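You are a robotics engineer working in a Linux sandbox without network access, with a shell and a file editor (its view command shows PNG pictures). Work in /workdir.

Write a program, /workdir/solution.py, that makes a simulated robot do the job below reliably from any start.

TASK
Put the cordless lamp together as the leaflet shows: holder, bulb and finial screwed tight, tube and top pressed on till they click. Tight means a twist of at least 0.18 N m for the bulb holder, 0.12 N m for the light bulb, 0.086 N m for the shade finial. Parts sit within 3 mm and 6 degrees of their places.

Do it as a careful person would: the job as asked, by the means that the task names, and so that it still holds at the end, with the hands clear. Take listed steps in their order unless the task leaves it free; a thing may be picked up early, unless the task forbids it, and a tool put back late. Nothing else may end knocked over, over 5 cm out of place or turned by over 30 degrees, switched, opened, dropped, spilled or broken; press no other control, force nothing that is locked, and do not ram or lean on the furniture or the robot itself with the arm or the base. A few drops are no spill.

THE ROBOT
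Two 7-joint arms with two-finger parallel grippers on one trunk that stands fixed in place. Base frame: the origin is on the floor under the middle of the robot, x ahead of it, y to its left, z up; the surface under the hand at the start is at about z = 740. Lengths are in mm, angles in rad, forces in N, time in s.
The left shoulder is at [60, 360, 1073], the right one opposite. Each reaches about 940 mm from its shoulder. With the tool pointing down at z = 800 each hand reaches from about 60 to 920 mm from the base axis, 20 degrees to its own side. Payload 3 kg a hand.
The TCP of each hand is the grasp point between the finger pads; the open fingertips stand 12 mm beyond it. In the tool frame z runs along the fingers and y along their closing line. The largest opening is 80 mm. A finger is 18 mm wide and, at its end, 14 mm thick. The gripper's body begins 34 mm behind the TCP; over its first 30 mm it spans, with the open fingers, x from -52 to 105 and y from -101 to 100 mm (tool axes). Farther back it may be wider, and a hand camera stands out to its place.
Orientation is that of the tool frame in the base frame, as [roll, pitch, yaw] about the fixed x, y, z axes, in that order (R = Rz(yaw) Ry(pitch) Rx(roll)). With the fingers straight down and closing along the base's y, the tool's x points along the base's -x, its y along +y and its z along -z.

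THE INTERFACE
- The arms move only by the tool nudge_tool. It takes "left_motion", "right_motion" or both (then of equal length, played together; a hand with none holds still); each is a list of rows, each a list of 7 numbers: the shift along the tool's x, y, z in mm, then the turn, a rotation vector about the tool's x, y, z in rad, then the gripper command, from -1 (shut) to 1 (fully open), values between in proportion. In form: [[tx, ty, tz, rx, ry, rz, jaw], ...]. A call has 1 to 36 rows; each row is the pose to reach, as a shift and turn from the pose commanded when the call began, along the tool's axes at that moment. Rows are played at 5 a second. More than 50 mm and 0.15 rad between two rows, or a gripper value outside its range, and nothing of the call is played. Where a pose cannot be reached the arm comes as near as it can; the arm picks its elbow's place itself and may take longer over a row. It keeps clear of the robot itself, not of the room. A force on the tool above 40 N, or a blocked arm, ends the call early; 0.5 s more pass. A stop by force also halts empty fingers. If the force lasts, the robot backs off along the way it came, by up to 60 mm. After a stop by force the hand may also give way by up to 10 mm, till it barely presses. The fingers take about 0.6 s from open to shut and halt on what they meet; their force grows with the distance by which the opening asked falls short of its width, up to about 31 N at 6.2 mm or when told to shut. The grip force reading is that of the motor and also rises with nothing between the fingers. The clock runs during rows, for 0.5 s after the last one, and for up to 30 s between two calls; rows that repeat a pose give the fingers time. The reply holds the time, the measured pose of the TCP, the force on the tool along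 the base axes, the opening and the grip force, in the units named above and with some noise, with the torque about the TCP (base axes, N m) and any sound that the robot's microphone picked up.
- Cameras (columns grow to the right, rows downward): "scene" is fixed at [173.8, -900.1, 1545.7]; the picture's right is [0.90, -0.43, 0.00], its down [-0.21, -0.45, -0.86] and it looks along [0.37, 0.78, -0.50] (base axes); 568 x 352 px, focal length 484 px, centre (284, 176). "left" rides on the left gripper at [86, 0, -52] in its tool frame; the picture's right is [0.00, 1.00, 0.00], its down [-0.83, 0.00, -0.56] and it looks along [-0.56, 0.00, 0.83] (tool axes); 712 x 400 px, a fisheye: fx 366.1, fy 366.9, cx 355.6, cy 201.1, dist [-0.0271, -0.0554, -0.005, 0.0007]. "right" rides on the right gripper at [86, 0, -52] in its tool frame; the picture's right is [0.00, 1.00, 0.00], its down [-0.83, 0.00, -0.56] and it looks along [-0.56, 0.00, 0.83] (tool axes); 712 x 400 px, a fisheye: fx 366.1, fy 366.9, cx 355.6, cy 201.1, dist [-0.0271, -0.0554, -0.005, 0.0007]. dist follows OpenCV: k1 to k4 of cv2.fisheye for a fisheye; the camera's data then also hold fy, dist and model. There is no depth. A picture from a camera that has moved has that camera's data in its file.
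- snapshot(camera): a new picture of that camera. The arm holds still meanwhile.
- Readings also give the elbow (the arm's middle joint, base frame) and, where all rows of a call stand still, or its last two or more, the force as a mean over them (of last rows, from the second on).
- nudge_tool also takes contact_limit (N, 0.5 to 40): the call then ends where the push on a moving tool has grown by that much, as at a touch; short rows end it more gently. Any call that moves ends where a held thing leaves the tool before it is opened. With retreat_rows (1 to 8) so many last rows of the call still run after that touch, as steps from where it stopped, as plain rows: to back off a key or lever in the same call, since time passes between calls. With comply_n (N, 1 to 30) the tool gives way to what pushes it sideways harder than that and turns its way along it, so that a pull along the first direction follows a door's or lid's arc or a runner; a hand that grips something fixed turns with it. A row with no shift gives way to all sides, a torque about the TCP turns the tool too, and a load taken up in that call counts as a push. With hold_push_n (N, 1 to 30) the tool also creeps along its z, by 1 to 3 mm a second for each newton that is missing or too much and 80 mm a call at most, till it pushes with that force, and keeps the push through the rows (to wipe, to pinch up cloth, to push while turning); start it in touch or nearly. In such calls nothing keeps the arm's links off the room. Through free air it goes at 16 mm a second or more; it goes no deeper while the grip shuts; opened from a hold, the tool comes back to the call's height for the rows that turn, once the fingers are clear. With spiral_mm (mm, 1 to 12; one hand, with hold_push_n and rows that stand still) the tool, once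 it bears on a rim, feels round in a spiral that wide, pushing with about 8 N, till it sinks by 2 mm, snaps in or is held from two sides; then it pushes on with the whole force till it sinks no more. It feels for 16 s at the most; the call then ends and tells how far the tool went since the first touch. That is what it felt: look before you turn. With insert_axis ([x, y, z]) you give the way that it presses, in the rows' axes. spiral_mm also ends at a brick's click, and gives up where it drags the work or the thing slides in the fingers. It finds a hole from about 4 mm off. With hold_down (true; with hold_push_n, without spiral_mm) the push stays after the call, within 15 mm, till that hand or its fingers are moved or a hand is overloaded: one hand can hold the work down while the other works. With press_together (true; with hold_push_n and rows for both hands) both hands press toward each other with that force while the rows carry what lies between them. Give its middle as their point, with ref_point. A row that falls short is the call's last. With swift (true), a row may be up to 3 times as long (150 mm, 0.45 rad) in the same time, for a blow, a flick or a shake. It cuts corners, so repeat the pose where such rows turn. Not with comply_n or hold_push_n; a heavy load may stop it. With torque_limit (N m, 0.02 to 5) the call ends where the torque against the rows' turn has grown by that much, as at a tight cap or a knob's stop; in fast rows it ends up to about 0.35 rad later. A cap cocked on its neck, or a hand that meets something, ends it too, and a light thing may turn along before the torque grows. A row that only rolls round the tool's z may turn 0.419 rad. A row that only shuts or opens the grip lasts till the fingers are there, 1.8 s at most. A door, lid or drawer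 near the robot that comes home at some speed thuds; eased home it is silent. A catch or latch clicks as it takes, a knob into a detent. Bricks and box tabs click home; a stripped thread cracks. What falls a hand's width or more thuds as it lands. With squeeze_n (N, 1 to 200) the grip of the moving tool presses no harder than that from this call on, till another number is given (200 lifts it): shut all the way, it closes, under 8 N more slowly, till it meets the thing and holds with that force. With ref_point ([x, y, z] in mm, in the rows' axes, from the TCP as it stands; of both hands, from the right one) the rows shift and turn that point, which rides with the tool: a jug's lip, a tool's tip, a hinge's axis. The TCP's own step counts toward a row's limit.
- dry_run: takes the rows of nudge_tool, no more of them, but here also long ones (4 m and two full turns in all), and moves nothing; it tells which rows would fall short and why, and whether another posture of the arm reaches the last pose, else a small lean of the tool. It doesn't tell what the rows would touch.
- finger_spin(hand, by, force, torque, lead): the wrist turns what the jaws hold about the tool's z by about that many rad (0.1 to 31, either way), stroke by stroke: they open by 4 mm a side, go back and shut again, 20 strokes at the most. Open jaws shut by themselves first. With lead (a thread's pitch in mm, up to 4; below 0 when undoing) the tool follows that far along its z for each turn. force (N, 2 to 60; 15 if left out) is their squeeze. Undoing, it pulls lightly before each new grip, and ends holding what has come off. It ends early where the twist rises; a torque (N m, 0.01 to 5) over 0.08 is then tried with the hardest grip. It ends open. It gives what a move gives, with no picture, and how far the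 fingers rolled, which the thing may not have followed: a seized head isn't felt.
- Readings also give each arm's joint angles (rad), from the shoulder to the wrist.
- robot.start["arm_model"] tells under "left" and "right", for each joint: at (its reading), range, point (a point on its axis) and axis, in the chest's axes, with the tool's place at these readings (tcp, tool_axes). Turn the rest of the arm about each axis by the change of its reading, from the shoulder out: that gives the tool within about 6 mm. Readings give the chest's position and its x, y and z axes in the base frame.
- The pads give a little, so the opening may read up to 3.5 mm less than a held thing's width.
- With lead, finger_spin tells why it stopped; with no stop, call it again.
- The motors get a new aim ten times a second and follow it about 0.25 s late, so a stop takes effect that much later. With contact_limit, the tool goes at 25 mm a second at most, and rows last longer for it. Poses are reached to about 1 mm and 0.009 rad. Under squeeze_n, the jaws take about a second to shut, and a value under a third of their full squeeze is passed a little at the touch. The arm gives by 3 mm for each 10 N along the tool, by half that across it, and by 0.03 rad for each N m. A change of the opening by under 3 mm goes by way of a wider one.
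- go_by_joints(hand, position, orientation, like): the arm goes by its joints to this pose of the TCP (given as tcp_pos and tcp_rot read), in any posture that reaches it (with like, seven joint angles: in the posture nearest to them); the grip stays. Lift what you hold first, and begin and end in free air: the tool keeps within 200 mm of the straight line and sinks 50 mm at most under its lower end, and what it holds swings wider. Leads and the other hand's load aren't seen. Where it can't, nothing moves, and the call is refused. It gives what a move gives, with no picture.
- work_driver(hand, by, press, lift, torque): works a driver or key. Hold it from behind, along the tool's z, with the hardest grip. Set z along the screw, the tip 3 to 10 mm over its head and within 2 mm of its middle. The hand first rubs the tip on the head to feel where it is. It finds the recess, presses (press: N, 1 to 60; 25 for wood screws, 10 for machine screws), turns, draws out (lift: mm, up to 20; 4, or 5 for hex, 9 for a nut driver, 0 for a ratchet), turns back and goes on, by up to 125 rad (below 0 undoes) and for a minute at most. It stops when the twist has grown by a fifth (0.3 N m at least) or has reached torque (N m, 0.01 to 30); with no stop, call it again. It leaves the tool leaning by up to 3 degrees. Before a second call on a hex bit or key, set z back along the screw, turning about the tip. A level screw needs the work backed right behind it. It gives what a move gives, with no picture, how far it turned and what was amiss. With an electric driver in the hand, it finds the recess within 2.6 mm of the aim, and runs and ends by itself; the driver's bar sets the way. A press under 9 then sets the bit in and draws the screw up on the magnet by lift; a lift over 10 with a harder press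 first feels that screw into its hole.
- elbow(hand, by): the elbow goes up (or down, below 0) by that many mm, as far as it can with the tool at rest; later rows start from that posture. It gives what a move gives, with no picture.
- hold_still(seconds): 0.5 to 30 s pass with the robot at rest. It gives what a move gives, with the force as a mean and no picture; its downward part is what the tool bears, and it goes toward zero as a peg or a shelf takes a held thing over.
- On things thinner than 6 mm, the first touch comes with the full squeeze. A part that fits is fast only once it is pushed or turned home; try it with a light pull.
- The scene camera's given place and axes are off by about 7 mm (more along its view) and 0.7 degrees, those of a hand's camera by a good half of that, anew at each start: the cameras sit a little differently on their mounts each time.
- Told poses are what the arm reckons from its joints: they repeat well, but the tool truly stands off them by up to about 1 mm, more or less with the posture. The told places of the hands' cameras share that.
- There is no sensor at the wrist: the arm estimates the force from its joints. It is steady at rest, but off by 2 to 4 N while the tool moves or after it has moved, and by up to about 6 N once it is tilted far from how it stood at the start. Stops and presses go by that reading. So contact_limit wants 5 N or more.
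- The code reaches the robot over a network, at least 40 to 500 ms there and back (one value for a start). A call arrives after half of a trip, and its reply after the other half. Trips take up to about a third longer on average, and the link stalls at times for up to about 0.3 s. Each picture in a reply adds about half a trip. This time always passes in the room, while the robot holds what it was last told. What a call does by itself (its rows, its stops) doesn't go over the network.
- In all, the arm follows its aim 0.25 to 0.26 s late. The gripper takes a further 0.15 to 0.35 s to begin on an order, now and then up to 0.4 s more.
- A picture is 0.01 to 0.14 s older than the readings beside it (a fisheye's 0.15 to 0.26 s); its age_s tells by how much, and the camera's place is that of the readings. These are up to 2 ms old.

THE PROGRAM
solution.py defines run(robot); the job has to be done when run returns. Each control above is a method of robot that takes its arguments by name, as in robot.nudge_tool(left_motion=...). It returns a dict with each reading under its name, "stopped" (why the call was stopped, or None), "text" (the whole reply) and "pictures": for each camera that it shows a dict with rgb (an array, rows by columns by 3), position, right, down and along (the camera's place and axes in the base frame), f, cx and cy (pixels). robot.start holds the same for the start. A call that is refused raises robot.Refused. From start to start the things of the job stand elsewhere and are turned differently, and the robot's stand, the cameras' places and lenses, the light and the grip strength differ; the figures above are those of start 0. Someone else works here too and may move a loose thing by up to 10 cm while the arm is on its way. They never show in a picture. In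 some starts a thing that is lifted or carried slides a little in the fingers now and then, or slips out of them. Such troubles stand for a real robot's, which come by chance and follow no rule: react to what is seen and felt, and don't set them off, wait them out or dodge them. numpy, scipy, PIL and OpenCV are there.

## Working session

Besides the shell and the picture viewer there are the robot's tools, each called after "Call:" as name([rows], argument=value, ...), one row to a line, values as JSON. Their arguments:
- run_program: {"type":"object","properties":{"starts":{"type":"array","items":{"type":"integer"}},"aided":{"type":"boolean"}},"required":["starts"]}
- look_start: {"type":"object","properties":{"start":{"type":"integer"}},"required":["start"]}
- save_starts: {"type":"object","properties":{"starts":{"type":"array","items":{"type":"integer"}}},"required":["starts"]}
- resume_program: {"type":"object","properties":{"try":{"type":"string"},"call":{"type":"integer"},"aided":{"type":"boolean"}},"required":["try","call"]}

Start 0 reads:
clock: 0.0
left_tcp_pos: [405.6, 325.9, 1068.7]
left_tcp_rot: [3.142, 0.0, -3.141]
left_force: [0.0, 0.0, 0.0]
left_torque: [0.0, 0.0, 0.0]
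left_gripper_width: 79.9
left_grasp_force: 0.0
left_joint angles: [0.061, -0.632, 0.033, 2.676, 0.023, 1.098, 0.079]
left_elbow: [-60.2, 365.0, 1377.1]
right_tcp_pos: [558.5, 2.2, 1040.2]
right_tcp_rot: [3.141, -0.002, 3.14]
right_force: [0.0, 0.0, 0.0]
right_torque: [0.0, 0.0, 0.0]
right_gripper_width: 79.9
right_grasp_force: 0.1
right_joint angles: [0.545, 0.232, 0.091, 1.847, -0.023, 1.065, 0.646]
right_elbow: [187.0, -274.9, 1362.0]
chest position: [0.0, 0.2, 1073.2]
chest axes: [[1.0, 0.0, 0.0], [0.0, 1.0, 0.0], [0.0, 0.0, 1.0]]
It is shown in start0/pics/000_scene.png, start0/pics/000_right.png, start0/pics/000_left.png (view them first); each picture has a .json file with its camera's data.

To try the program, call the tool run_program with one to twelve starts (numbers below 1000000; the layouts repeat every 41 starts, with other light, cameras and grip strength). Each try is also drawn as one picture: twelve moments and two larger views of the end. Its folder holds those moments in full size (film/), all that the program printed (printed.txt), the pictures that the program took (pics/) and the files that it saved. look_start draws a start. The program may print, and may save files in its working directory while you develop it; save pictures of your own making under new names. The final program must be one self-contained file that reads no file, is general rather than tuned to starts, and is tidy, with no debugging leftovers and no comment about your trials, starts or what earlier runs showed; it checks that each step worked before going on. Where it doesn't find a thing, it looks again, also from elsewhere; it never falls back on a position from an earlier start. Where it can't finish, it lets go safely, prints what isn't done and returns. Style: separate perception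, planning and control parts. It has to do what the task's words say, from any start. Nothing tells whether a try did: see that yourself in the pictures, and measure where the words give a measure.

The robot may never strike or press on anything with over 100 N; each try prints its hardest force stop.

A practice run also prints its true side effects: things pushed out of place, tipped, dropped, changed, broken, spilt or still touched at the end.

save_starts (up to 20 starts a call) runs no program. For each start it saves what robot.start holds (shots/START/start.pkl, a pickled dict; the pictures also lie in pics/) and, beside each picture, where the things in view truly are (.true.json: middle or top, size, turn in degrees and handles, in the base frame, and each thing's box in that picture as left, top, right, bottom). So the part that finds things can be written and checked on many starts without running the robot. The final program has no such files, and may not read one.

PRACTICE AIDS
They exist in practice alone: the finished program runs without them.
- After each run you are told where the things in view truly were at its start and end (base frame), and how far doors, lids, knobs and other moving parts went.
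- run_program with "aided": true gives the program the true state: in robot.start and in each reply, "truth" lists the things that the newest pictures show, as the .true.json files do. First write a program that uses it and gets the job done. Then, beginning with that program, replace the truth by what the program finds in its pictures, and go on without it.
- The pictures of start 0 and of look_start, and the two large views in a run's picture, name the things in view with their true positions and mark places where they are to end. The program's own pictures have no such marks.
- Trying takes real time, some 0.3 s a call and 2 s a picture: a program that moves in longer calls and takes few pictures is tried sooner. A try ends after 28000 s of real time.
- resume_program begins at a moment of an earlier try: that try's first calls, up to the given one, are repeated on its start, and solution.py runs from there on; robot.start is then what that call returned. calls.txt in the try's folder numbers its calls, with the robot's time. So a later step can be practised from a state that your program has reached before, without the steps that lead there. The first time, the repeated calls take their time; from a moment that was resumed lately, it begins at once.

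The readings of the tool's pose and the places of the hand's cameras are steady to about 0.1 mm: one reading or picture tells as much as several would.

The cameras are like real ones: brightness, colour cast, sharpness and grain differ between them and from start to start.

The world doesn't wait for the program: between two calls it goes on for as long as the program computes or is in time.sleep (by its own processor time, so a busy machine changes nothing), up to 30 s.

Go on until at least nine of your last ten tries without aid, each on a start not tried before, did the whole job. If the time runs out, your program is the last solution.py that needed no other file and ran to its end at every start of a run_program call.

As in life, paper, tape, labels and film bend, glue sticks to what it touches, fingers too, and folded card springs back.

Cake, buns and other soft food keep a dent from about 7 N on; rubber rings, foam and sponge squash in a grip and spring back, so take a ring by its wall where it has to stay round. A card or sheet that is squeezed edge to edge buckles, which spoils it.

```bash
cd /workdir; ls -laR . | head -50; cat start0/pics/*.json; nproc; free -g; python3 -V; pip list 2>/dev/null
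```

```text
.:
total 16
drwxr-xr-x  4 agent agent 4096 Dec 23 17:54 .
drwxr-xr-x 22 root  root  4096 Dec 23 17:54 ..
drwxr-xr-x  2 agent agent 4096 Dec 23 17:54 pics
drwxr-xr-x  3 agent agent 4096 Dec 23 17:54 start0

./pics:
total 8
drwxr-xr-x 2 agent agent 4096 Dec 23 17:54 .
drwxr-xr-x 4 agent agent 4096 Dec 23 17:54 ..

./start0:
total 12
drwxr-xr-x 3 agent agent 4096 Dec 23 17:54 .
drwxr-xr-x 4 agent agent 4096 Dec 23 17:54 ..
drwxr-xr-x 2 agent agent 4096 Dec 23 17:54 pics

./start0/pics:
total 1076
drwxr-xr-x 2 agent agent   4096 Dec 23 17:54 .
drwxr-xr-x 3 agent agent   4096 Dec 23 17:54 ..
-rw-r--r-- 1 agent agent    268 Jan  1  1970 000_left.json
-rw-r--r-- 1 agent agent 319802 Jan  1  1970 000_left.png
-rw-r--r-- 1 agent agent    269 Jan  1  1970 000_right.json
-rw-r--r-- 1 agent agent 438788 Jan  1  1970 000_right.png
-rw-r--r-- 1 agent agent    197 Jan  1  1970 000_scene.json
-rw-r--r-- 1 agent agent 311396 Jan  1  1970 000_scene.png
{"position": [319.5, 326.0, 1121.2], "right": [0.0004, 1.0, 0.0002], "down": [0.8272, -0.0004, 0.5619], "along": [0.5619, -0.0, -0.8272], "f": 366.1, "cx": 355.6, "cy": 201.1, "fy": 366.9, "dist": [-0.0271, -0.0554, -0.005, 0.0007], "model": "fisheye", "age_s": 0.176}{"position": [472.7, 1.2, 1092.3], "right": [0.0026, 1.0, -0.0002], "down": [0.8281, -0.002, 0.5606], "along": [0.5606, -0.0016, -0.8281], "f": 366.1, "cx": 355.6, "cy": 201.1, "fy": 366.9, "dist": [-0.0271, -0.0554, -0.005, 0.0007], "model": "fisheye", "age_s": 0.211}{"position": [173.8, -900.1, 1545.7], "right": [0.9049, -0.4256, 0.0], "down": [-0.2136, -0.4542, -0.8649], "along": [0.3681, 0.7827, -0.5019], "f": 483.6, "cx": 284.0, "cy": 176.0, "age_s": 0.028}2
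               total        used        free      shared  buff/cache   available
Mem:               3           0           3           0           0           3
Swap:              0           0           0
Python 3.13.15
```

View /workdir/start0/pics/000_scene.png

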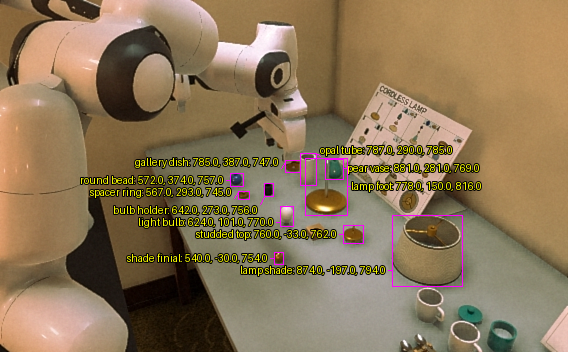

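View /workdir/start0/pics/000_right.png

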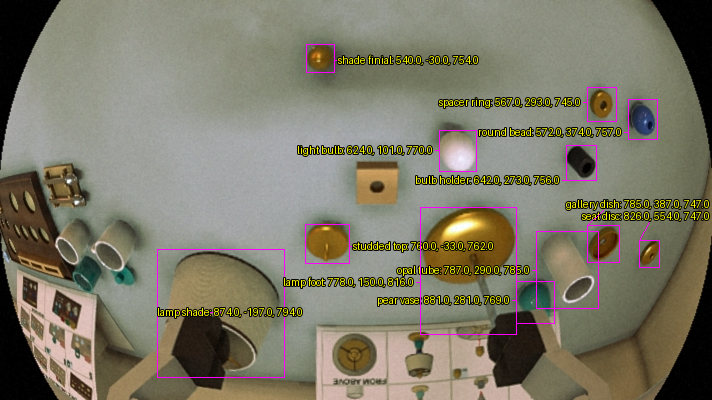

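View /workdir/start0/pics/000_left.png

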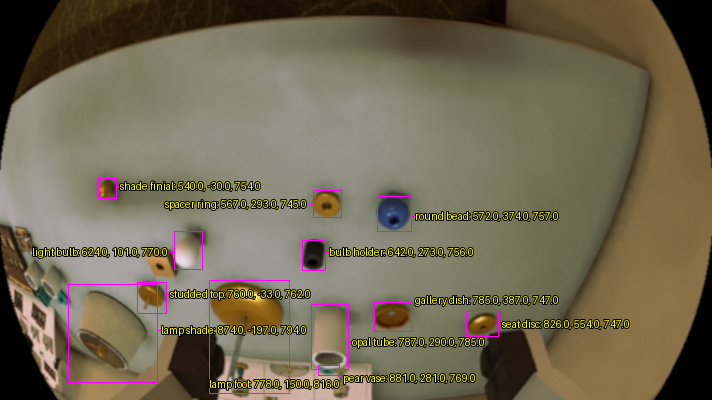

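Call:
save_starts(starts=[0,1,2,3,4,5,6,7,8,9,10,11,12,13,14,15,16,17,18,19])

```text
shots/0: start.pkl, pics/000_scene.true.json, pics/000_right.true.json, pics/000_left.true.json
shots/1: start.pkl, pics/000_scene.true.json, pics/000_right.true.json, pics/000_left.true.json
shots/2: start.pkl, pics/000_scene.true.json, pics/000_right.true.json, pics/000_left.true.json
shots/3: start.pkl, pics/000_scene.true.json, pics/000_right.true.json, pics/000_left.true.json
shots/4: start.pkl, pics/000_scene.true.json, pics/000_right.true.json, pics/000_left.true.json
shots/5: start.pkl, pics/000_scene.true.json, pics/000_right.true.json, pics/000_left.true.json
shots/6: start.pkl, pics/000_scene.true.json, pics/000_right.true.json, pics/000_left.true.json
shots/7: start.pkl, pics/000_scene.true.json, pics/000_right.true.json, pics/000_left.true.json
shots/8: start.pkl, pics/000_scene.true.json, pics/000_right.true.json, pics/000_left.true.json
shots/9: start.pkl, pics/000_scene.true.json, pics/000_right.true.json, pics/000_left.true.json
shots/10: start.pkl, pics/000_scene.true.json, pics/000_right.true.json, pics/000_left.true.json
shots/11: start.pkl, pics/000_scene.true.json, pics/000_right.true.json, pics/000_left.true.json
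shots/12: start.pkl, pics/000_scene.true.json, pics/000_right.true.json, pics/000_left.true.json
shots/13: start.pkl, pics/000_scene.true.json, pics/000_right.true.json, pics/000_left.true.json
shots/14: start.pkl, pics/000_scene.true.json, pics/000_right.true.json, pics/000_left.true.json
shots/15: start.pkl, pics/000_scene.true.json, pics/000_right.true.json, pics/000_left.true.json
shots/16: start.pkl, pics/000_scene.true.json, pics/000_right.true.json, pics/000_left.true.json
shots/17: start.pkl, pics/000_scene.true.json, pics/000_right.true.json, pics/000_left.true.json
shots/18: start.pkl, pics/000_scene.true.json, pics/000_right.true.json, pics/000_left.true.json
shots/19: start.pkl, pics/000_scene.true.json, pics/000_right.true.json, pics/000_left.true.json
```

```bash
cd /workdir; ls -la shots/0 shots/0/pics; cat shots/0/pics/000_right.true.json; echo; python3 -c "
import pickle
d=pickle.load(open('shots/0/start.pkl','rb'))
for k,v in d.items():
    if k=='pictures':
        for c,p in v.items(): print(c,{a:(b if a!='rgb' else b.shape) for a,b in p.items()})
    else: print(k,':',v)
"
```

```text
shots/0:
total 2272
drwxr-xr-x  3 agent agent    4096 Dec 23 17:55 .
drwxr-xr-x 22 agent agent    4096 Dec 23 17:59 ..
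drwxr-xr-x  2 agent agent    4096 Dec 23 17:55 pics
-rw-r--r--  1 agent agent 2313427 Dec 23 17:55 start.pkl

shots/0/pics:
total 1084
drwxr-xr-x 2 agent agent   4096 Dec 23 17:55 .
drwxr-xr-x 3 agent agent   4096 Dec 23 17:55 ..
-rw-r--r-- 1 agent agent    268 Jan  1  1970 000_left.json
-rw-r--r-- 1 agent agent 313369 Jan  1  1970 000_left.png
-rw-r--r-- 1 agent agent   2059 Jan  1  1970 000_left.true.json
-rw-r--r-- 1 agent agent    269 Jan  1  1970 000_right.json
-rw-r--r-- 1 agent agent 442560 Jan  1  1970 000_right.png
-rw-r--r-- 1 agent agent   2057 Jan  1  1970 000_right.true.json
-rw-r--r-- 1 agent agent    197 Jan  1  1970 000_scene.json
-rw-r--r-- 1 agent agent 311413 Jan  1  1970 000_scene.png
-rw-r--r-- 1 agent agent   2032 Jan  1  1970 000_scene.true.json
{"time_s": 0.0, "things": [{"name": "seat disc", "centre": [826.0, 554.0, 747.0], "size": [54.0, 51.0, 13.0], "yaw": 2.0, "tilt": 0, "foot_top_z": [740.0, 753.0], "box": [639, 240, 659, 267]}, {"name": "pear vase", "centre": [881.0, 281.0, 769.0], "size": [57.0, 54.0, 58.0], "yaw": -6.0, "tilt": 0, "foot_top_z": [740.0, 798.0], "box": [516, 281, 554, 323]}, {"name": "spacer ring", "centre": [567.0, 293.0, 745.0], "size": [34.0, 32.0, 11.0], "yaw": -135.0, "tilt": 0, "foot_top_z": [740.0, 751.0], "box": [587, 87, 616, 121]}, {"name": "round bead", "centre": [572.0, 374.0, 757.0], "size": [42.0, 40.0, 34.0], "yaw": -81.0, "tilt": 0, "foot_top_z": [740.0, 774.0], "box": [628, 99, 657, 139]}, {"name": "gallery dish", "centre": [785.0, 387.0, 747.0], "size": [59.0, 59.0, 14.0], "yaw": -75.0, "tilt": 0, "foot_top_z": [740.0, 754.0], "box": [587, 225, 619, 262]}, {"name": "lamp shade", "centre": [874.0, -197.0, 794.0], "size": [170.0, 170.0, 108.0], "yaw": 177.0, "tilt": 0, "foot_top_z": [740.0, 848.0], "box": [157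, 249, 284, 377]}, {"name": "bulb holder", "centre": [642.0, 273.0, 756.0], "size": [28.0, 28.0, 32.0], "yaw": 41.0, "tilt": 0, "foot_top_z": [740.0, 772.0], "box": [566, 145, 596, 180]}, {"name": "light bulb", "centre": [624.0, 101.0, 770.0], "size": [35.0, 35.0, 61.0], "yaw": 5.0, "tilt": 0, "foot_top_z": [740.0, 801.0], "box": [439, 130, 476, 171]}, {"name": "opal tube", "centre": [787.0, 290.0, 785.0], "size": [50.0, 50.0, 90.0], "yaw": 117.0, "tilt": 0, "foot_top_z": [740.0, 830.0], "box": [536, 231, 598, 308]}, {"name": "studded top", "centre": [760.0, -33.0, 762.0], "size": [52.0, 52.0, 44.0], "yaw": 162.0, "tilt": 0, "foot_top_z": [740.0, 784.0], "box": [305, 224, 349, 263]}, {"name": "shade finial", "centre": [540.0, -30.0, 754.0], "size": [24.0, 24.0, 28.0], "yaw": -128.0, "tilt": 0, "foot_top_z": [740.0, 768.0], "box": [306, 44, 334, 72]}, {"name": "lamp foot", "centre": [778.0, 150.0, 816.0], "size": [124.0, 124.0, 153.0], "yaw": -90.0, "tilt": 0, "foot_top_z": [740.0, 892.0], "box": [420, 207, 516, 334]}]}
stopped : None
text : clock: 0.0
left_tcp_pos: [405.6, 325.9, 1068.7]
left_tcp_rot: [3.142, 0.0, -3.141]
left_force: [0.0, 0.0, 0.0]
left_torque: [0.0, 0.0, 0.0]
left_gripper_width: 79.9
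left_grasp_force: 0.0
left_joint angles: [0.061, -0.632, 0.033, 2.676, 0.023, 1.098, 0.079]
left_elbow: [-60.2, 365.0, 1377.1]
right_tcp_pos: [558.5, 2.2, 1040.2]
right_tcp_rot: [3.141, -0.002, 3.14]
right_force: [0.0, 0.0, 0.0]
right_torque: [0.0, 0.0, 0.0]
right_gripper_width: 79.9
right_grasp_force: 0.1
right_joint angles: [0.545, 0.232, 0.091, 1.847, -0.023, 1.065, 0.646]
right_elbow: [187.0, -274.9, 1362.0]
chest position: [0.0, 0.2, 1073.2]
chest axes: [[1.0, 0.0, 0.0], [0.0, 1.0, 0.0], [0.0, 0.0, 1.0]]
clock : 0.0
left_tcp_pos : [405.6, 325.9, 1068.7]
left_tcp_rot : [3.142, 0.0, -3.141]
left_force : [0.0, 0.0, 0.0]
left_torque : [0.0, 0.0, 0.0]
left_gripper_width : 79.9
left_grasp_force : 0.0
left_joint angles : [0.061, -0.632, 0.033, 2.676, 0.023, 1.098, 0.079]
left_elbow : [-60.2, 365.0, 1377.1]
right_tcp_pos : [558.5, 2.2, 1040.2]
right_tcp_rot : [3.141, -0.002, 3.14]
right_force : [0.0, 0.0, 0.0]
right_torque : [0.0, 0.0, 0.0]
right_gripper_width : 79.9
right_grasp_force : 0.1
right_joint angles : [0.545, 0.232, 0.091, 1.847, -0.023, 1.065, 0.646]
right_elbow : [187.0, -274.9, 1362.0]
chest position : [0.0, 0.2, 1073.2]
chest axes : [[1.0, 0.0, 0.0], [0.0, 1.0, 0.0], [0.0, 0.0, 1.0]]
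scene {'position': array([ 173.8, -900.1, 1545.7]), 'right': array([ 0.9049, -0.4256,  0.    ]), 'down': array([-0.2136, -0.4542, -0.8649]), 'along': array([ 0.3681,  0.7827, -0.5019]), 'f': 483.6, 'cx': 284.0, 'cy': 176.0, 'age_s': 0.028, 'rgb': (352, 568, 3)}
right {'position': array([ 472.7,    1.2, 1092.3]), 'right': array([ 2.6e-03,  1.0e+00, -2.0e-04]), 'down': array([ 0.8281, -0.002 ,  0.5606]), 'along': array([ 0.5606, -0.0016, -0.8281]), 'f': 366.1, 'cx': 355.6, 'cy': 201.1, 'fy': 366.9, 'dist': array([-0.0271, -0.0554, -0.005 ,  0.0007]), 'model': 'fisheye', 'age_s': 0.211, 'rgb': (400, 712, 3)}
left {'position': array([ 319.5,  326. , 1121.2]), 'right': array([4.e-04, 1.e+00, 2.e-04]), 'down': array([ 8.272e-01, -4.000e-04,  5.619e-01]), 'along': array([ 0.5619, -0.    , -0.8272]), 'f': 366.1, 'cx': 355.6, 'cy': 201.1, 'fy': 366.9, 'dist': array([-0.0271, -0.0554, -0.005 ,  0.0007]), 'model': 'fisheye', 'age_s': 0.176, 'rgb': (400, 712, 3)}
arm_model : {'left': {'at': [0.06126, -0.63268, 0.03386, 2.67507, 0.02269, 1.09868, 0.07854], 'range': [[-2.86234, 2.86234], [-1.72788, 1.72788], [-2.86234, 2.86234], [0.10472, 3.03687], [-2.86234, 2.86234], [-0.57596, 3.12414], [-3.64774, 2.07694]], 'point': [[60.0, 360.0, 0.0], [60.0, 360.0, 0.0], [-126.5, 371.4, 254.8], [-60.3, 364.6, 303.6], [317.9, 333.0, 202.6], [317.9, 333.0, 202.6], [405.7, 326.1, 95.6]], 'axis': [[0.0, 0.0, -1.0], [0.0612, 0.9981, 0.0], [0.5902, -0.0362, -0.8065], [0.0885, 0.9959, 0.02], [-0.888, 0.0697, 0.4545], [0.0782, 0.9969, -0.0002], [-0.0004, 0.0002, 1.0]], 'slides': [False, False, False, False, False, False, False], 'tcp': [405.7, 326.1, -4.4], 'tool_axes': [[-1.0, -0.0003, -0.0004], [-0.0003, 1.0, -0.0002], [0.0004, -0.0002, -1.0]]}, 'right': {'at': [0.54419, 0.23195, 0.09041, 1.84673, -0.02339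, 1.06483, 0.6456], 'range': [[-2.86234, 2.86234], [-1.72788, 1.72788], [-2.86234, 2.86234], [0.10472, 3.03687], [-2.86234, 2.86234], [-0.57596, 3.12414], [-3.64774, 2.07694]], 'point': [[60.0, -360.0, 0.0], [60.0, -360.0, 0.0], [122.2, -322.4, 307.5], [186.7, -274.6, 288.6], [488.4, -50.6, 174.3], [488.4, -50.6, 174.3], [558.7, 2.2, 67.2]], 'axis': [[0.0, 0.0, 1.0], [-0.5178, 0.8555, 0.0], [0.1967, 0.1191, 0.9732], [-0.5909, 0.8065, 0.0208], [0.6992, 0.5248, -0.4855], [-0.6001, 0.7999, 0.0004], [-0.001, -0.0003, -1.0]], 'slides': [False, False, False, False, False, False, False], 'tcp': [558.6, 2.2, -32.8], 'tool_axes': [[-1.0, 0.0019, 0.001], [0.0019, 1.0, -0.0003], [-0.001, -0.0003, -1.0]]}}
```

```bash
cd /workdir; mkdir -p dev view; cat > dev/montage.py <<'E'
import sys, cv2, numpy as np
def montage(files, cols, scale=1.0, labels=None):
    ims=[cv2.imread(f) if isinstance(f,str) else f for f in files]
    ims=[cv2.resize(i,None,fx=scale,fy=scale,interpolation=cv2.INTER_CUBIC if scale>1 else cv2.INTER_AREA) for i in ims]
    h=max(i.shape[0] for i in ims); w=max(i.shape[1] for i in ims)
    rows=(len(ims)+cols-1)//cols
    out=np.zeros((rows*h,cols*w,3),np.uint8)
    for k,i in enumerate(ims):
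        r,c=divmod(k,cols)
        out[r*h:r*h+i.shape[0],c*w:c*w+i.shape[1]]=i
        l=labels[k] if labels else (files[k] if isinstance(files[k],str) else str(k))
        cv2.putText(out,str(l)[-40:],(c*w+3,r*h+12),cv2.FONT_HERSHEY_SIMPLEX,0.4,(0,255,255),1)
    return out
if __name__=='__main__':
    cv2.imwrite(sys.argv[1],montage(sys.argv[4:],int(sys.argv[2]),float(sys.argv[3])))
E
python3 dev/montage.py view/a.png 3 1 shots/{0,1,2,3,4,5,6,7,8,9,10,11}/pics/000_scene.png
python3 dev/montage.py view/b.png 3 0.9 shots/{0,1,2,3,4,5,6,7,8,9,10,11}/pics/000_right.png
python3 -c "
import json
for s in range(20):
    T={}
    for c in ['scene','right','left']:
        for t in json.load(open(f'shots/{s}/pics/000_{c}.true.json'))['things']: T[t['name']]=t
    print(s)
    for n,t in sorted(T.items()): print('   ',n,t['centre'],t['size'],t['tilt'],t['foot_top_z'], {k:v for k,v in t.items() if k not in ('name','centre','size','yaw','tilt','foot_top_z','box')})
" | head -90
```

```text
0
    bulb holder [642.0, 273.0, 756.0] [28.0, 28.0, 32.0] 0 [740.0, 772.0] {}
    gallery dish [785.0, 387.0, 747.0] [59.0, 59.0, 14.0] 0 [740.0, 754.0] {}
    lamp foot [778.0, 150.0, 816.0] [124.0, 124.0, 153.0] 0 [740.0, 892.0] {}
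    lamp shade [874.0, -197.0, 794.0] [170.0, 170.0, 108.0] 0 [740.0, 848.0] {}
    light bulb [624.0, 101.0, 770.0] [35.0, 35.0, 61.0] 0 [740.0, 801.0] {}
    opal tube [787.0, 290.0, 785.0] [50.0, 50.0, 90.0] 0 [740.0, 830.0] {}
    pear vase [881.0, 281.0, 769.0] [57.0, 54.0, 58.0] 0 [740.0, 798.0] {}
    round bead [572.0, 374.0, 757.0] [42.0, 40.0, 34.0] 0 [740.0, 774.0] {}
    seat disc [826.0, 554.0, 747.0] [54.0, 51.0, 13.0] 0 [740.0, 753.0] {}
    shade finial [540.0, -30.0, 754.0] [24.0, 24.0, 28.0] 0 [740.0, 768.0] {}
    spacer ring [567.0, 293.0, 745.0] [34.0, 32.0, 11.0] 0 [740.0, 751.0] {}
    studded top [760.0, -33.0, 762.0] [52.0, 52.0, 44.0] 0 [740.0, 784.0] {}
1
    bulb holder [684.0, 262.0, 756.0] [28.0, 28.0, 32.0] 0 [740.0, 772.0] {}
    gallery dish [561.0, -48.0, 747.0] [59.0, 59.0, 14.0] 0 [740.0, 754.0] {}
    lamp foot [778.0, -50.0, 816.0] [124.0, 124.0, 153.0] 0 [740.0, 892.0] {}
    lamp shade [870.0, -355.0, 794.0] [170.0, 170.0, 108.0] 0 [740.0, 848.0] {}
    light bulb [572.0, -185.0, 770.0] [35.0, 35.0, 61.0] 0 [740.0, 801.0] {}
    opal tube [838.0, -177.0, 785.0] [50.0, 50.0, 90.0] 0 [740.0, 830.0] {}
    pear vase [706.0, 149.0, 769.0] [57.0, 54.0, 58.0] 0 [740.0, 798.0] {}
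    round bead [650.0, -62.0, 757.0] [42.0, 40.0, 34.0] 0 [740.0, 774.0] {}
    seat disc [810.0, 87.0, 747.0] [54.0, 51.0, 13.0] 0 [740.0, 753.0] {}
    shade finial [590.0, -422.0, 754.0] [24.0, 24.0, 28.0] 0 [740.0, 768.0] {}
    spacer ring [865.0, 279.0, 745.0] [34.0, 32.0, 11.0] 0 [740.0, 751.0] {}
    studded top [696.0, -321.0, 762.0] [52.0, 52.0, 44.0] 0 [740.0, 784.0] {}
2
    bulb holder [514.0, 410.0, 756.0] [28.0, 28.0, 32.0] 0 [740.0, 772.0] {}
    espresso cup [710.0, -400.0, 768.0] [77.0, 54.0, 56.0] 0 [740.0, 796.0] {}
    espresso spoon [643.0, -487.0, 755.0] [106.0, 19.0, 6.0] 0 [752.0, 758.0] {}
    gallery dish [643.0, 219.0, 747.0] [59.0, 59.0, 14.0] 0 [740.0, 754.0] {}
    lamp shade [723.0, -234.0, 794.0] [170.0, 170.0, 108.0] 0 [740.0, 848.0] {}
    light bulb [615.0, -67.0, 770.0] [35.0, 35.0, 61.0] 0 [740.0, 801.0] {}
    opal tube [736.0, -19.0, 785.0] [50.0, 50.0, 90.0] 0 [740.0, 830.0] {}
    pear vase [789.0, 346.0, 769.0] [57.0, 54.0, 58.0] 0 [740.0, 798.0] {}
    round bead [722.0, 516.0, 757.0] [42.0, 40.0, 34.0] 0 [740.0, 774.0] {}
    seat disc [627.0, 353.0, 747.0] [54.0, 51.0, 13.0] 0 [740.0, 753.0] {}
    shade finial [582.0, 41.0, 754.0] [24.0, 24.0, 28.0] 0 [740.0, 768.0] {}
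    spacer ring [675.0, 435.0, 745.0] [34.0, 32.0, 11.0] 0 [740.0, 751.0] {}
    studded top [835.0, 14.0, 762.0] [52.0, 52.0, 44.0] 0 [740.0, 784.0] {}
    sugar pot [793.0, -517.0, 762.0] [50.0, 50.0, 44.0] 0 [740.0, 784.0] {}
3
    bulb holder [547.0, 8.0, 756.0] [28.0, 28.0, 32.0] 0 [740.0, 772.0] {}
    espresso cup [660.0, -500.0, 768.0] [77.0, 54.0, 56.0] 0 [740.0, 796.0] {}
    gallery dish [650.0, 196.0, 747.0] [59.0, 59.0, 14.0] 0 [740.0, 754.0] {}
    lamp foot [678.0, 0.0, 816.0] [124.0, 124.0, 153.0] 0 [740.0, 892.0] {}
    lamp shade [750.0, -327.0, 794.0] [170.0, 170.0, 108.0] 0 [740.0, 848.0] {}
    light bulb [583.0, -241.0, 770.0] [35.0, 35.0, 61.0] 0 [740.0, 801.0] {}
    opal tube [480.0, 58.0, 785.0] [50.0, 50.0, 90.0] 0 [740.0, 830.0] {}
    pear vase [637.0, 320.0, 769.0] [57.0, 54.0, 58.0] 0 [740.0, 798.0] {}
    round bead [740.0, 300.0, 757.0] [42.0, 40.0, 34.0] 0 [740.0, 774.0] {}
    seat disc [465.0, 275.0, 747.0] [54.0, 51.0, 13.0] 0 [740.0, 753.0] {}
    shade finial [720.0, -181.0, 754.0] [24.0, 24.0, 28.0] 0 [740.0, 768.0] {}
    spacer ring [778.0, 178.0, 745.0] [34.0, 32.0, 11.0] 0 [740.0, 751.0] {}
    studded top [441.0, -355.0, 762.0] [52.0, 52.0, 44.0] 0 [740.0, 784.0] {}
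4
    bulb holder [609.0, 191.0, 756.0] [28.0, 28.0, 32.0] 0 [740.0, 772.0] {}
    espresso cup [660.0, -550.0, 768.0] [77.0, 54.0, 56.0] 0 [740.0, 796.0] {}
    gallery dish [714.0, 277.0, 747.0] [59.0, 59.0, 14.0] 0 [740.0, 754.0] {}
    lamp foot [678.0, -50.0, 816.0] [124.0, 124.0, 153.0] 0 [740.0, 892.0] {}
    lamp shade [738.0, -325.0, 794.0] [170.0, 170.0, 108.0] 0 [740.0, 848.0] {}
    light bulb [713.0, 95.0, 770.0] [35.0, 35.0, 61.0] 0 [740.0, 801.0] {}
    opal tube [456.0, -8.0, 785.0] [50.0, 50.0, 90.0] 0 [740.0, 830.0] {}
    pear vase [603.0, 91.0, 769.0] [57.0, 54.0, 58.0] 0 [740.0, 798.0] {}
    round bead [734.0, -167.0, 757.0] [42.0, 40.0, 34.0] 0 [740.0, 774.0] {}
    seat disc [755.0, 177.0, 747.0] [54.0, 51.0, 13.0] 0 [740.0, 753.0] {}
    shade finial [616.0, -352.0, 754.0] [24.0, 24.0, 28.0] 0 [740.0, 768.0] {}
    spacer ring [480.0, 145.0, 745.0] [34.0, 32.0, 11.0] 0 [740.0, 751.0] {}
    studded top [651.0, -175.0, 762.0] [52.0, 52.0, 44.0] 0 [740.0, 784.0] {}
5
    bulb holder [845.0, 396.0, 756.0] [28.0, 28.0, 32.0] 0 [740.0, 772.0] {}
    gallery dish [524.0, 482.0, 747.0] [59.0, 59.0, 14.0] 0 [740.0, 754.0] {}
    lamp shade [713.0, -181.0, 794.0] [170.0, 170.0, 108.0] 0 [740.0, 848.0] {}
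    light bulb [544.0, 148.0, 770.0] [35.0, 35.0, 61.0] 0 [740.0, 801.0] {}
    opal tube [456.0, -136.0, 785.0] [50.0, 50.0, 90.0] 0 [740.0, 830.0] {}
    pear vase [628.0, 388.0, 769.0] [57.0, 54.0, 58.0] 0 [740.0, 798.0] {}
    round bead [798.0, 318.0, 757.0] [42.0, 40.0, 34.0] 0 [740.0, 774.0] {}
    seat disc [630.0, 221.0, 747.0] [54.0, 51.0, 13.0] 0 [740.0, 753.0] {}
    shade finial [484.0, -49.0, 754.0] [24.0, 24.0, 28.0] 0 [740.0, 768.0] {}
    spacer ring [681.0, 454.0, 745.0] [34.0, 32.0, 11.0] 0 [740.0, 751.0] {}
    studded top [760.0, -34.0, 762.0] [52.0, 52.0, 44.0] 0 [740.0, 784.0] {}
6
    bulb holder [527.0, 257.0, 756.0] [28.0, 28.0, 32.0] 0 [740.0, 772.0] {}
    espresso cup [660.0, -450.0, 768.0] [77.0, 54.0, 56.0] 0 [740.0, 796.0] {}
    gallery dish [494.0, -36.0, 747.0] [59.0, 59.0, 14.0] 0 [740.0, 754.0] {}
    lamp foot [678.0, 50.0, 816.0] [124.0, 124.0, 153.0] 0 [740.0, 892.0] {}
    lamp shade [738.0, -225.0, 794.0] [170.0, 170.0, 108.0] 0 [740.0, 848.0] {}
    leaflet [937.0, 50.0, 873.0] [420.0, 193.0, 265.0] 0 [740.0, 1005.0] {}
    light bulb [546.0, -143.0, 770.0] [35.0, 35.0, 61.0] 0 [740.0, 801.0] {}
    opal tube [568.0, -362.0, 785.0] [50.0, 50.0, 90.0] 0 [740.0, 830.0] {}Traceback (most recent call last):
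  File "<string>", line 8, in <module>
    for n,t in sorted(T.items()): print('   ',n,t['centre'],t['size'],t['tilt'],t['foot_top_z'], {k:v for k,v in t.items() if k not in ('name','centre','size','yaw','tilt','foot_top_z','box')})
                                  ~~~~~^^^^^^^^^^^^^^^^^^^^^^^^^^^^^^^^^^^^^^^^^^^^^^^^^^^^^^^^^^^^^^^^^^^^^^^^^^^^^^^^^^^^^^^^^^^^^^^^^^^^^^^^^^^^^^^^^^^^^^^^^^^^^^^^^^^^^^^^^^^^^^^^^^^^^^^^^^
BrokenPipeError: [Errno 32] Broken pipe
```

View /workdir/view/a.png

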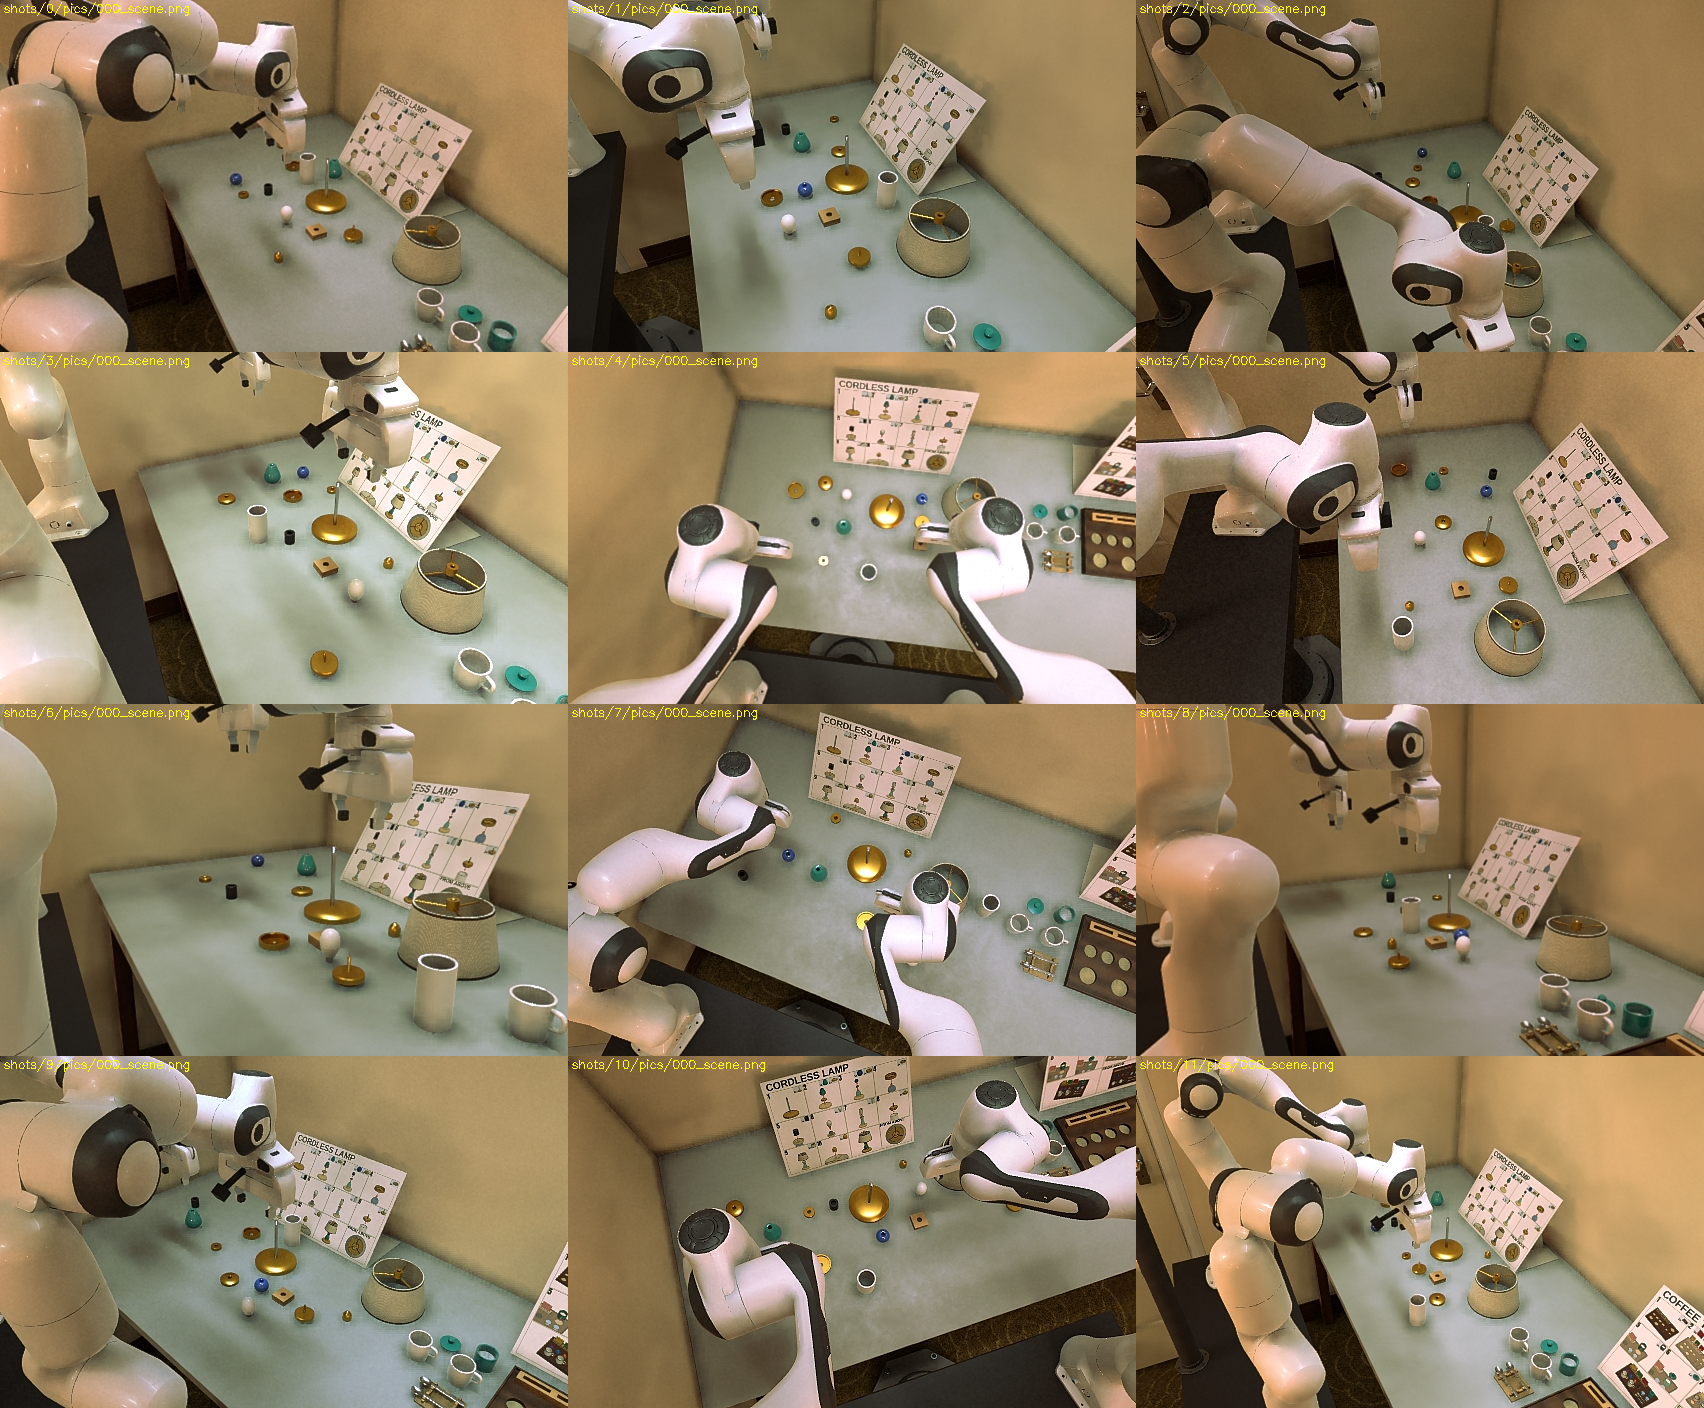

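View /workdir/view/b.png

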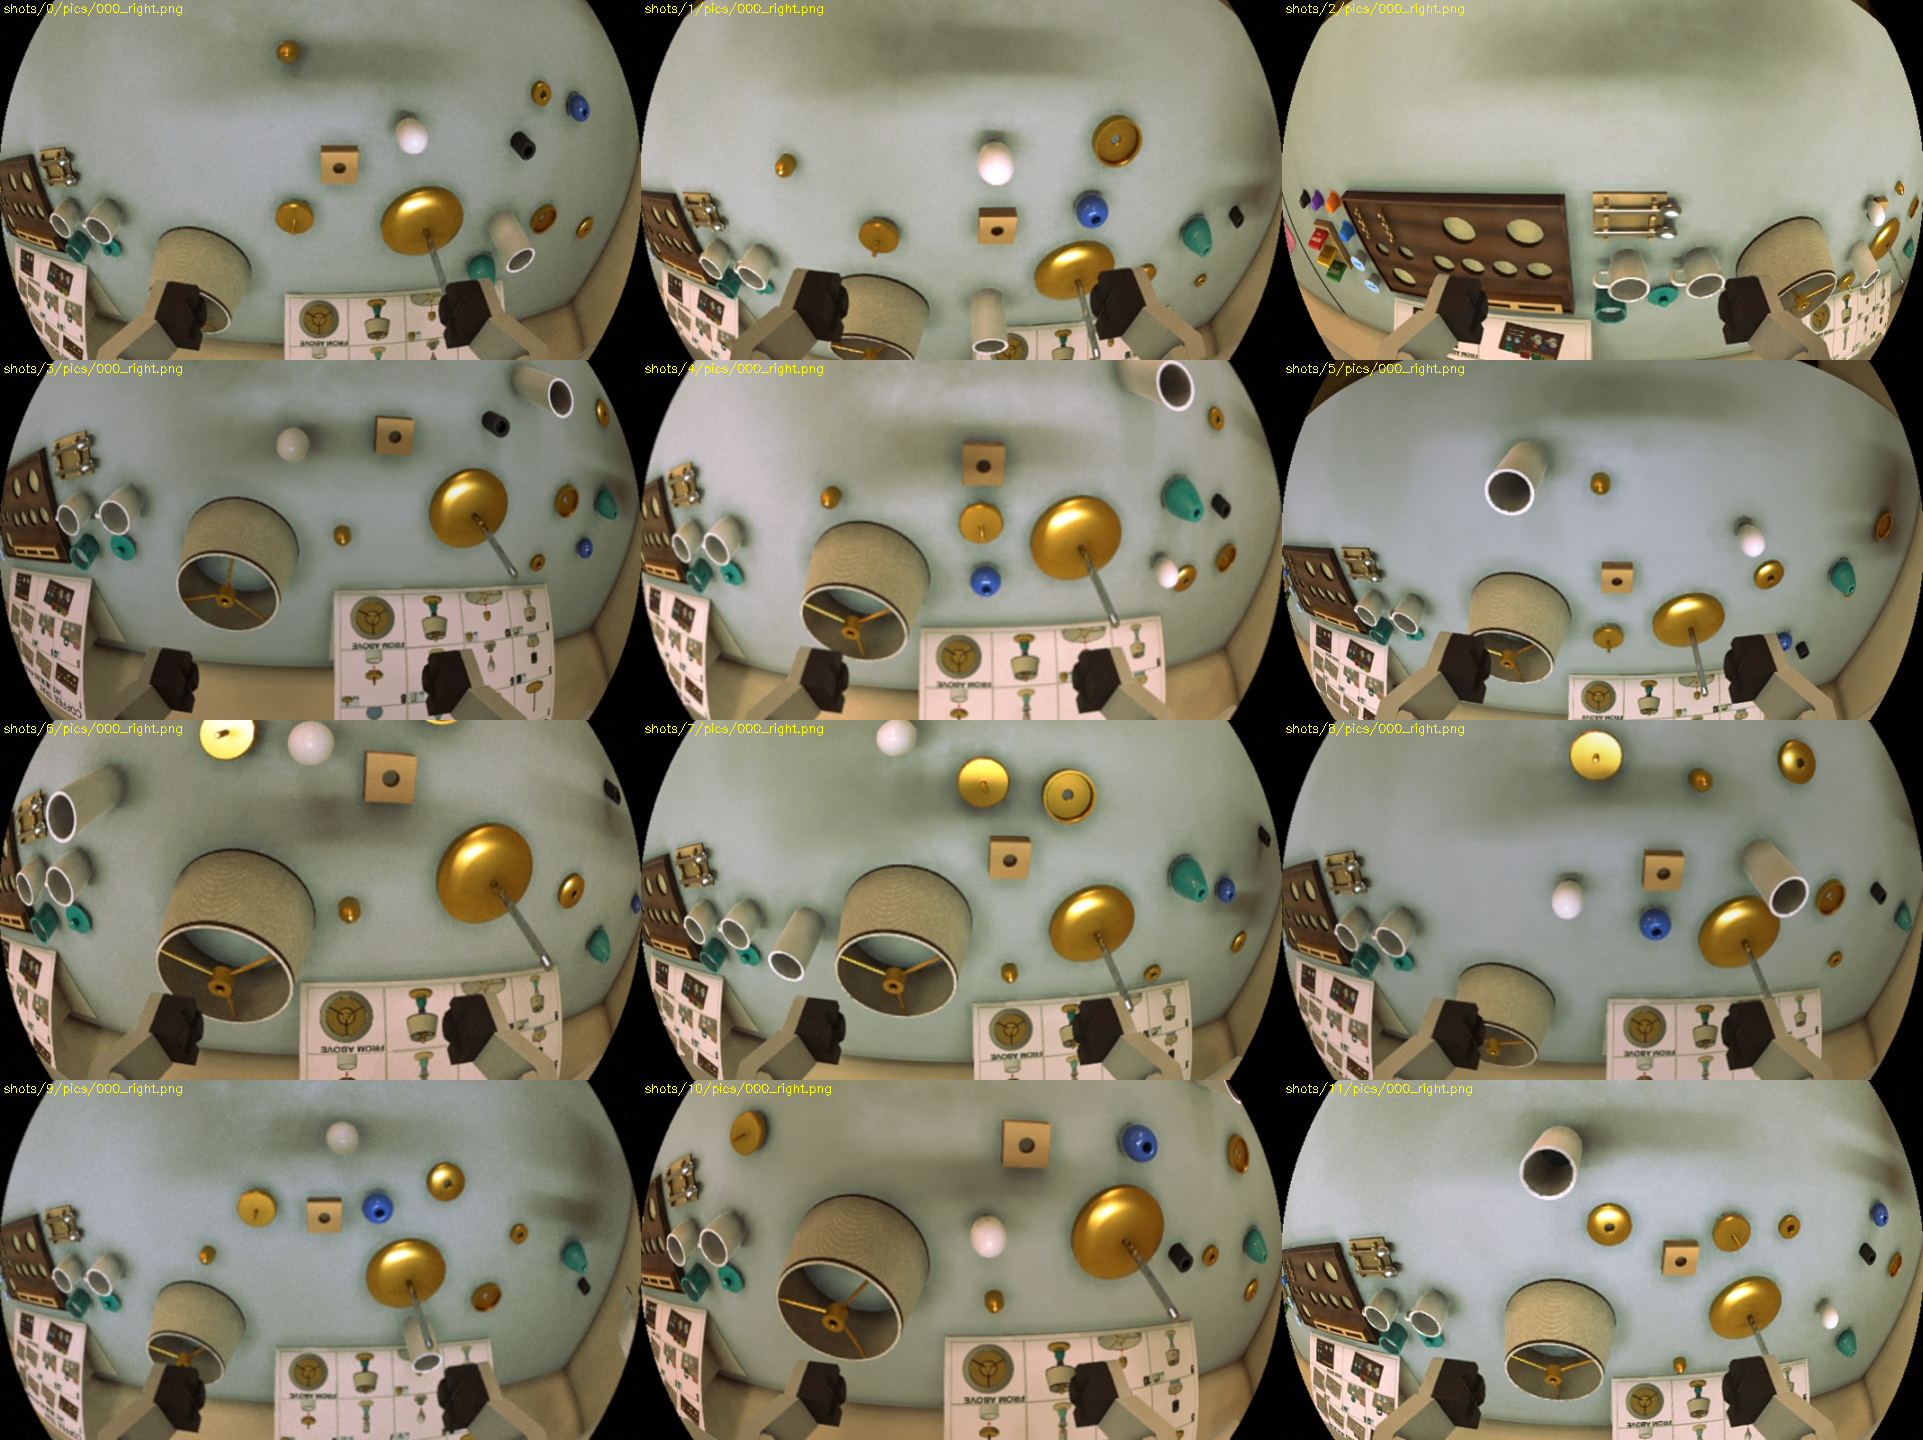

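```bash
cd /workdir; cat > solution.py <<'E'
import numpy as np, cv2, os, sys, time, pickle
from scipy.spatial.transform import Rotation as Rot

def rpy(r): return Rot.from_euler('xyz', r).as_matrix()
DOWN = np.array([[-1.,0,0],[0,1,0],[0,0,-1]])
def Rz(a): return Rot.from_rotvec([0,0,a]).as_matrix()
def Ry(a): return Rot.from_rotvec([0,a,0]).as_matrix()

class Arm:
    def __init__(s, robot, side):
        s.robot, s.side, s.r, s.jaw = robot, side, robot.start, 1.0
    @property
    def p(s): return np.array(s.r[s.side+'_tcp_pos'], float)
    @property
    def R(s): return rpy(s.r[s.side+'_tcp_rot'])
    def go(s, p, R=None, step=40, **kw):
        p0, R0 = s.p, s.R
        R = R0 if R is None else R
        d = R0.T @ (np.array(p, float) - p0)
        w = Rot.from_matrix(R0.T @ R).as_rotvec()
        n = max(1, int(np.ceil(max(np.linalg.norm(d)/step, np.linalg.norm(w)/0.13))))
        rows = [list(map(float,[*(d*k/n), *(w*k/n), s.jaw])) for k in range(1, n+1)]
        rows.append(rows[-1])
        t=time.time()
        s.r = s.robot.nudge_tool(**{s.side+'_motion': rows}, **kw)
        print('go', np.round(p), '->', s.p, s.r['stopped'], list(s.r.get('pictures',{})), round(time.time()-t,1))
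        return s.r
    def snap(s):
        t=time.time()
        r = s.robot.snapshot(camera=s.side)
        print('snap', list(r), round(time.time()-t,1))
        return r['pictures'][s.side]

def run(robot):
    print(os.getcwd(), sys.path, [m for m in dir(robot)])
    a = Arm(robot, 'right')
    CAM = np.array([86,0,-52.])
    R = Ry(-0.45) @ DOWN
    for y in (50,150,250):
        for z,x in ((1060,860),(980,820)):
            c = np.array([x,y,z])
            a.go(c - R@CAM + np.array([0,0,0]), R)
            print(a.r['text'])
            a.snap()
E
```

```text
(no output)
```

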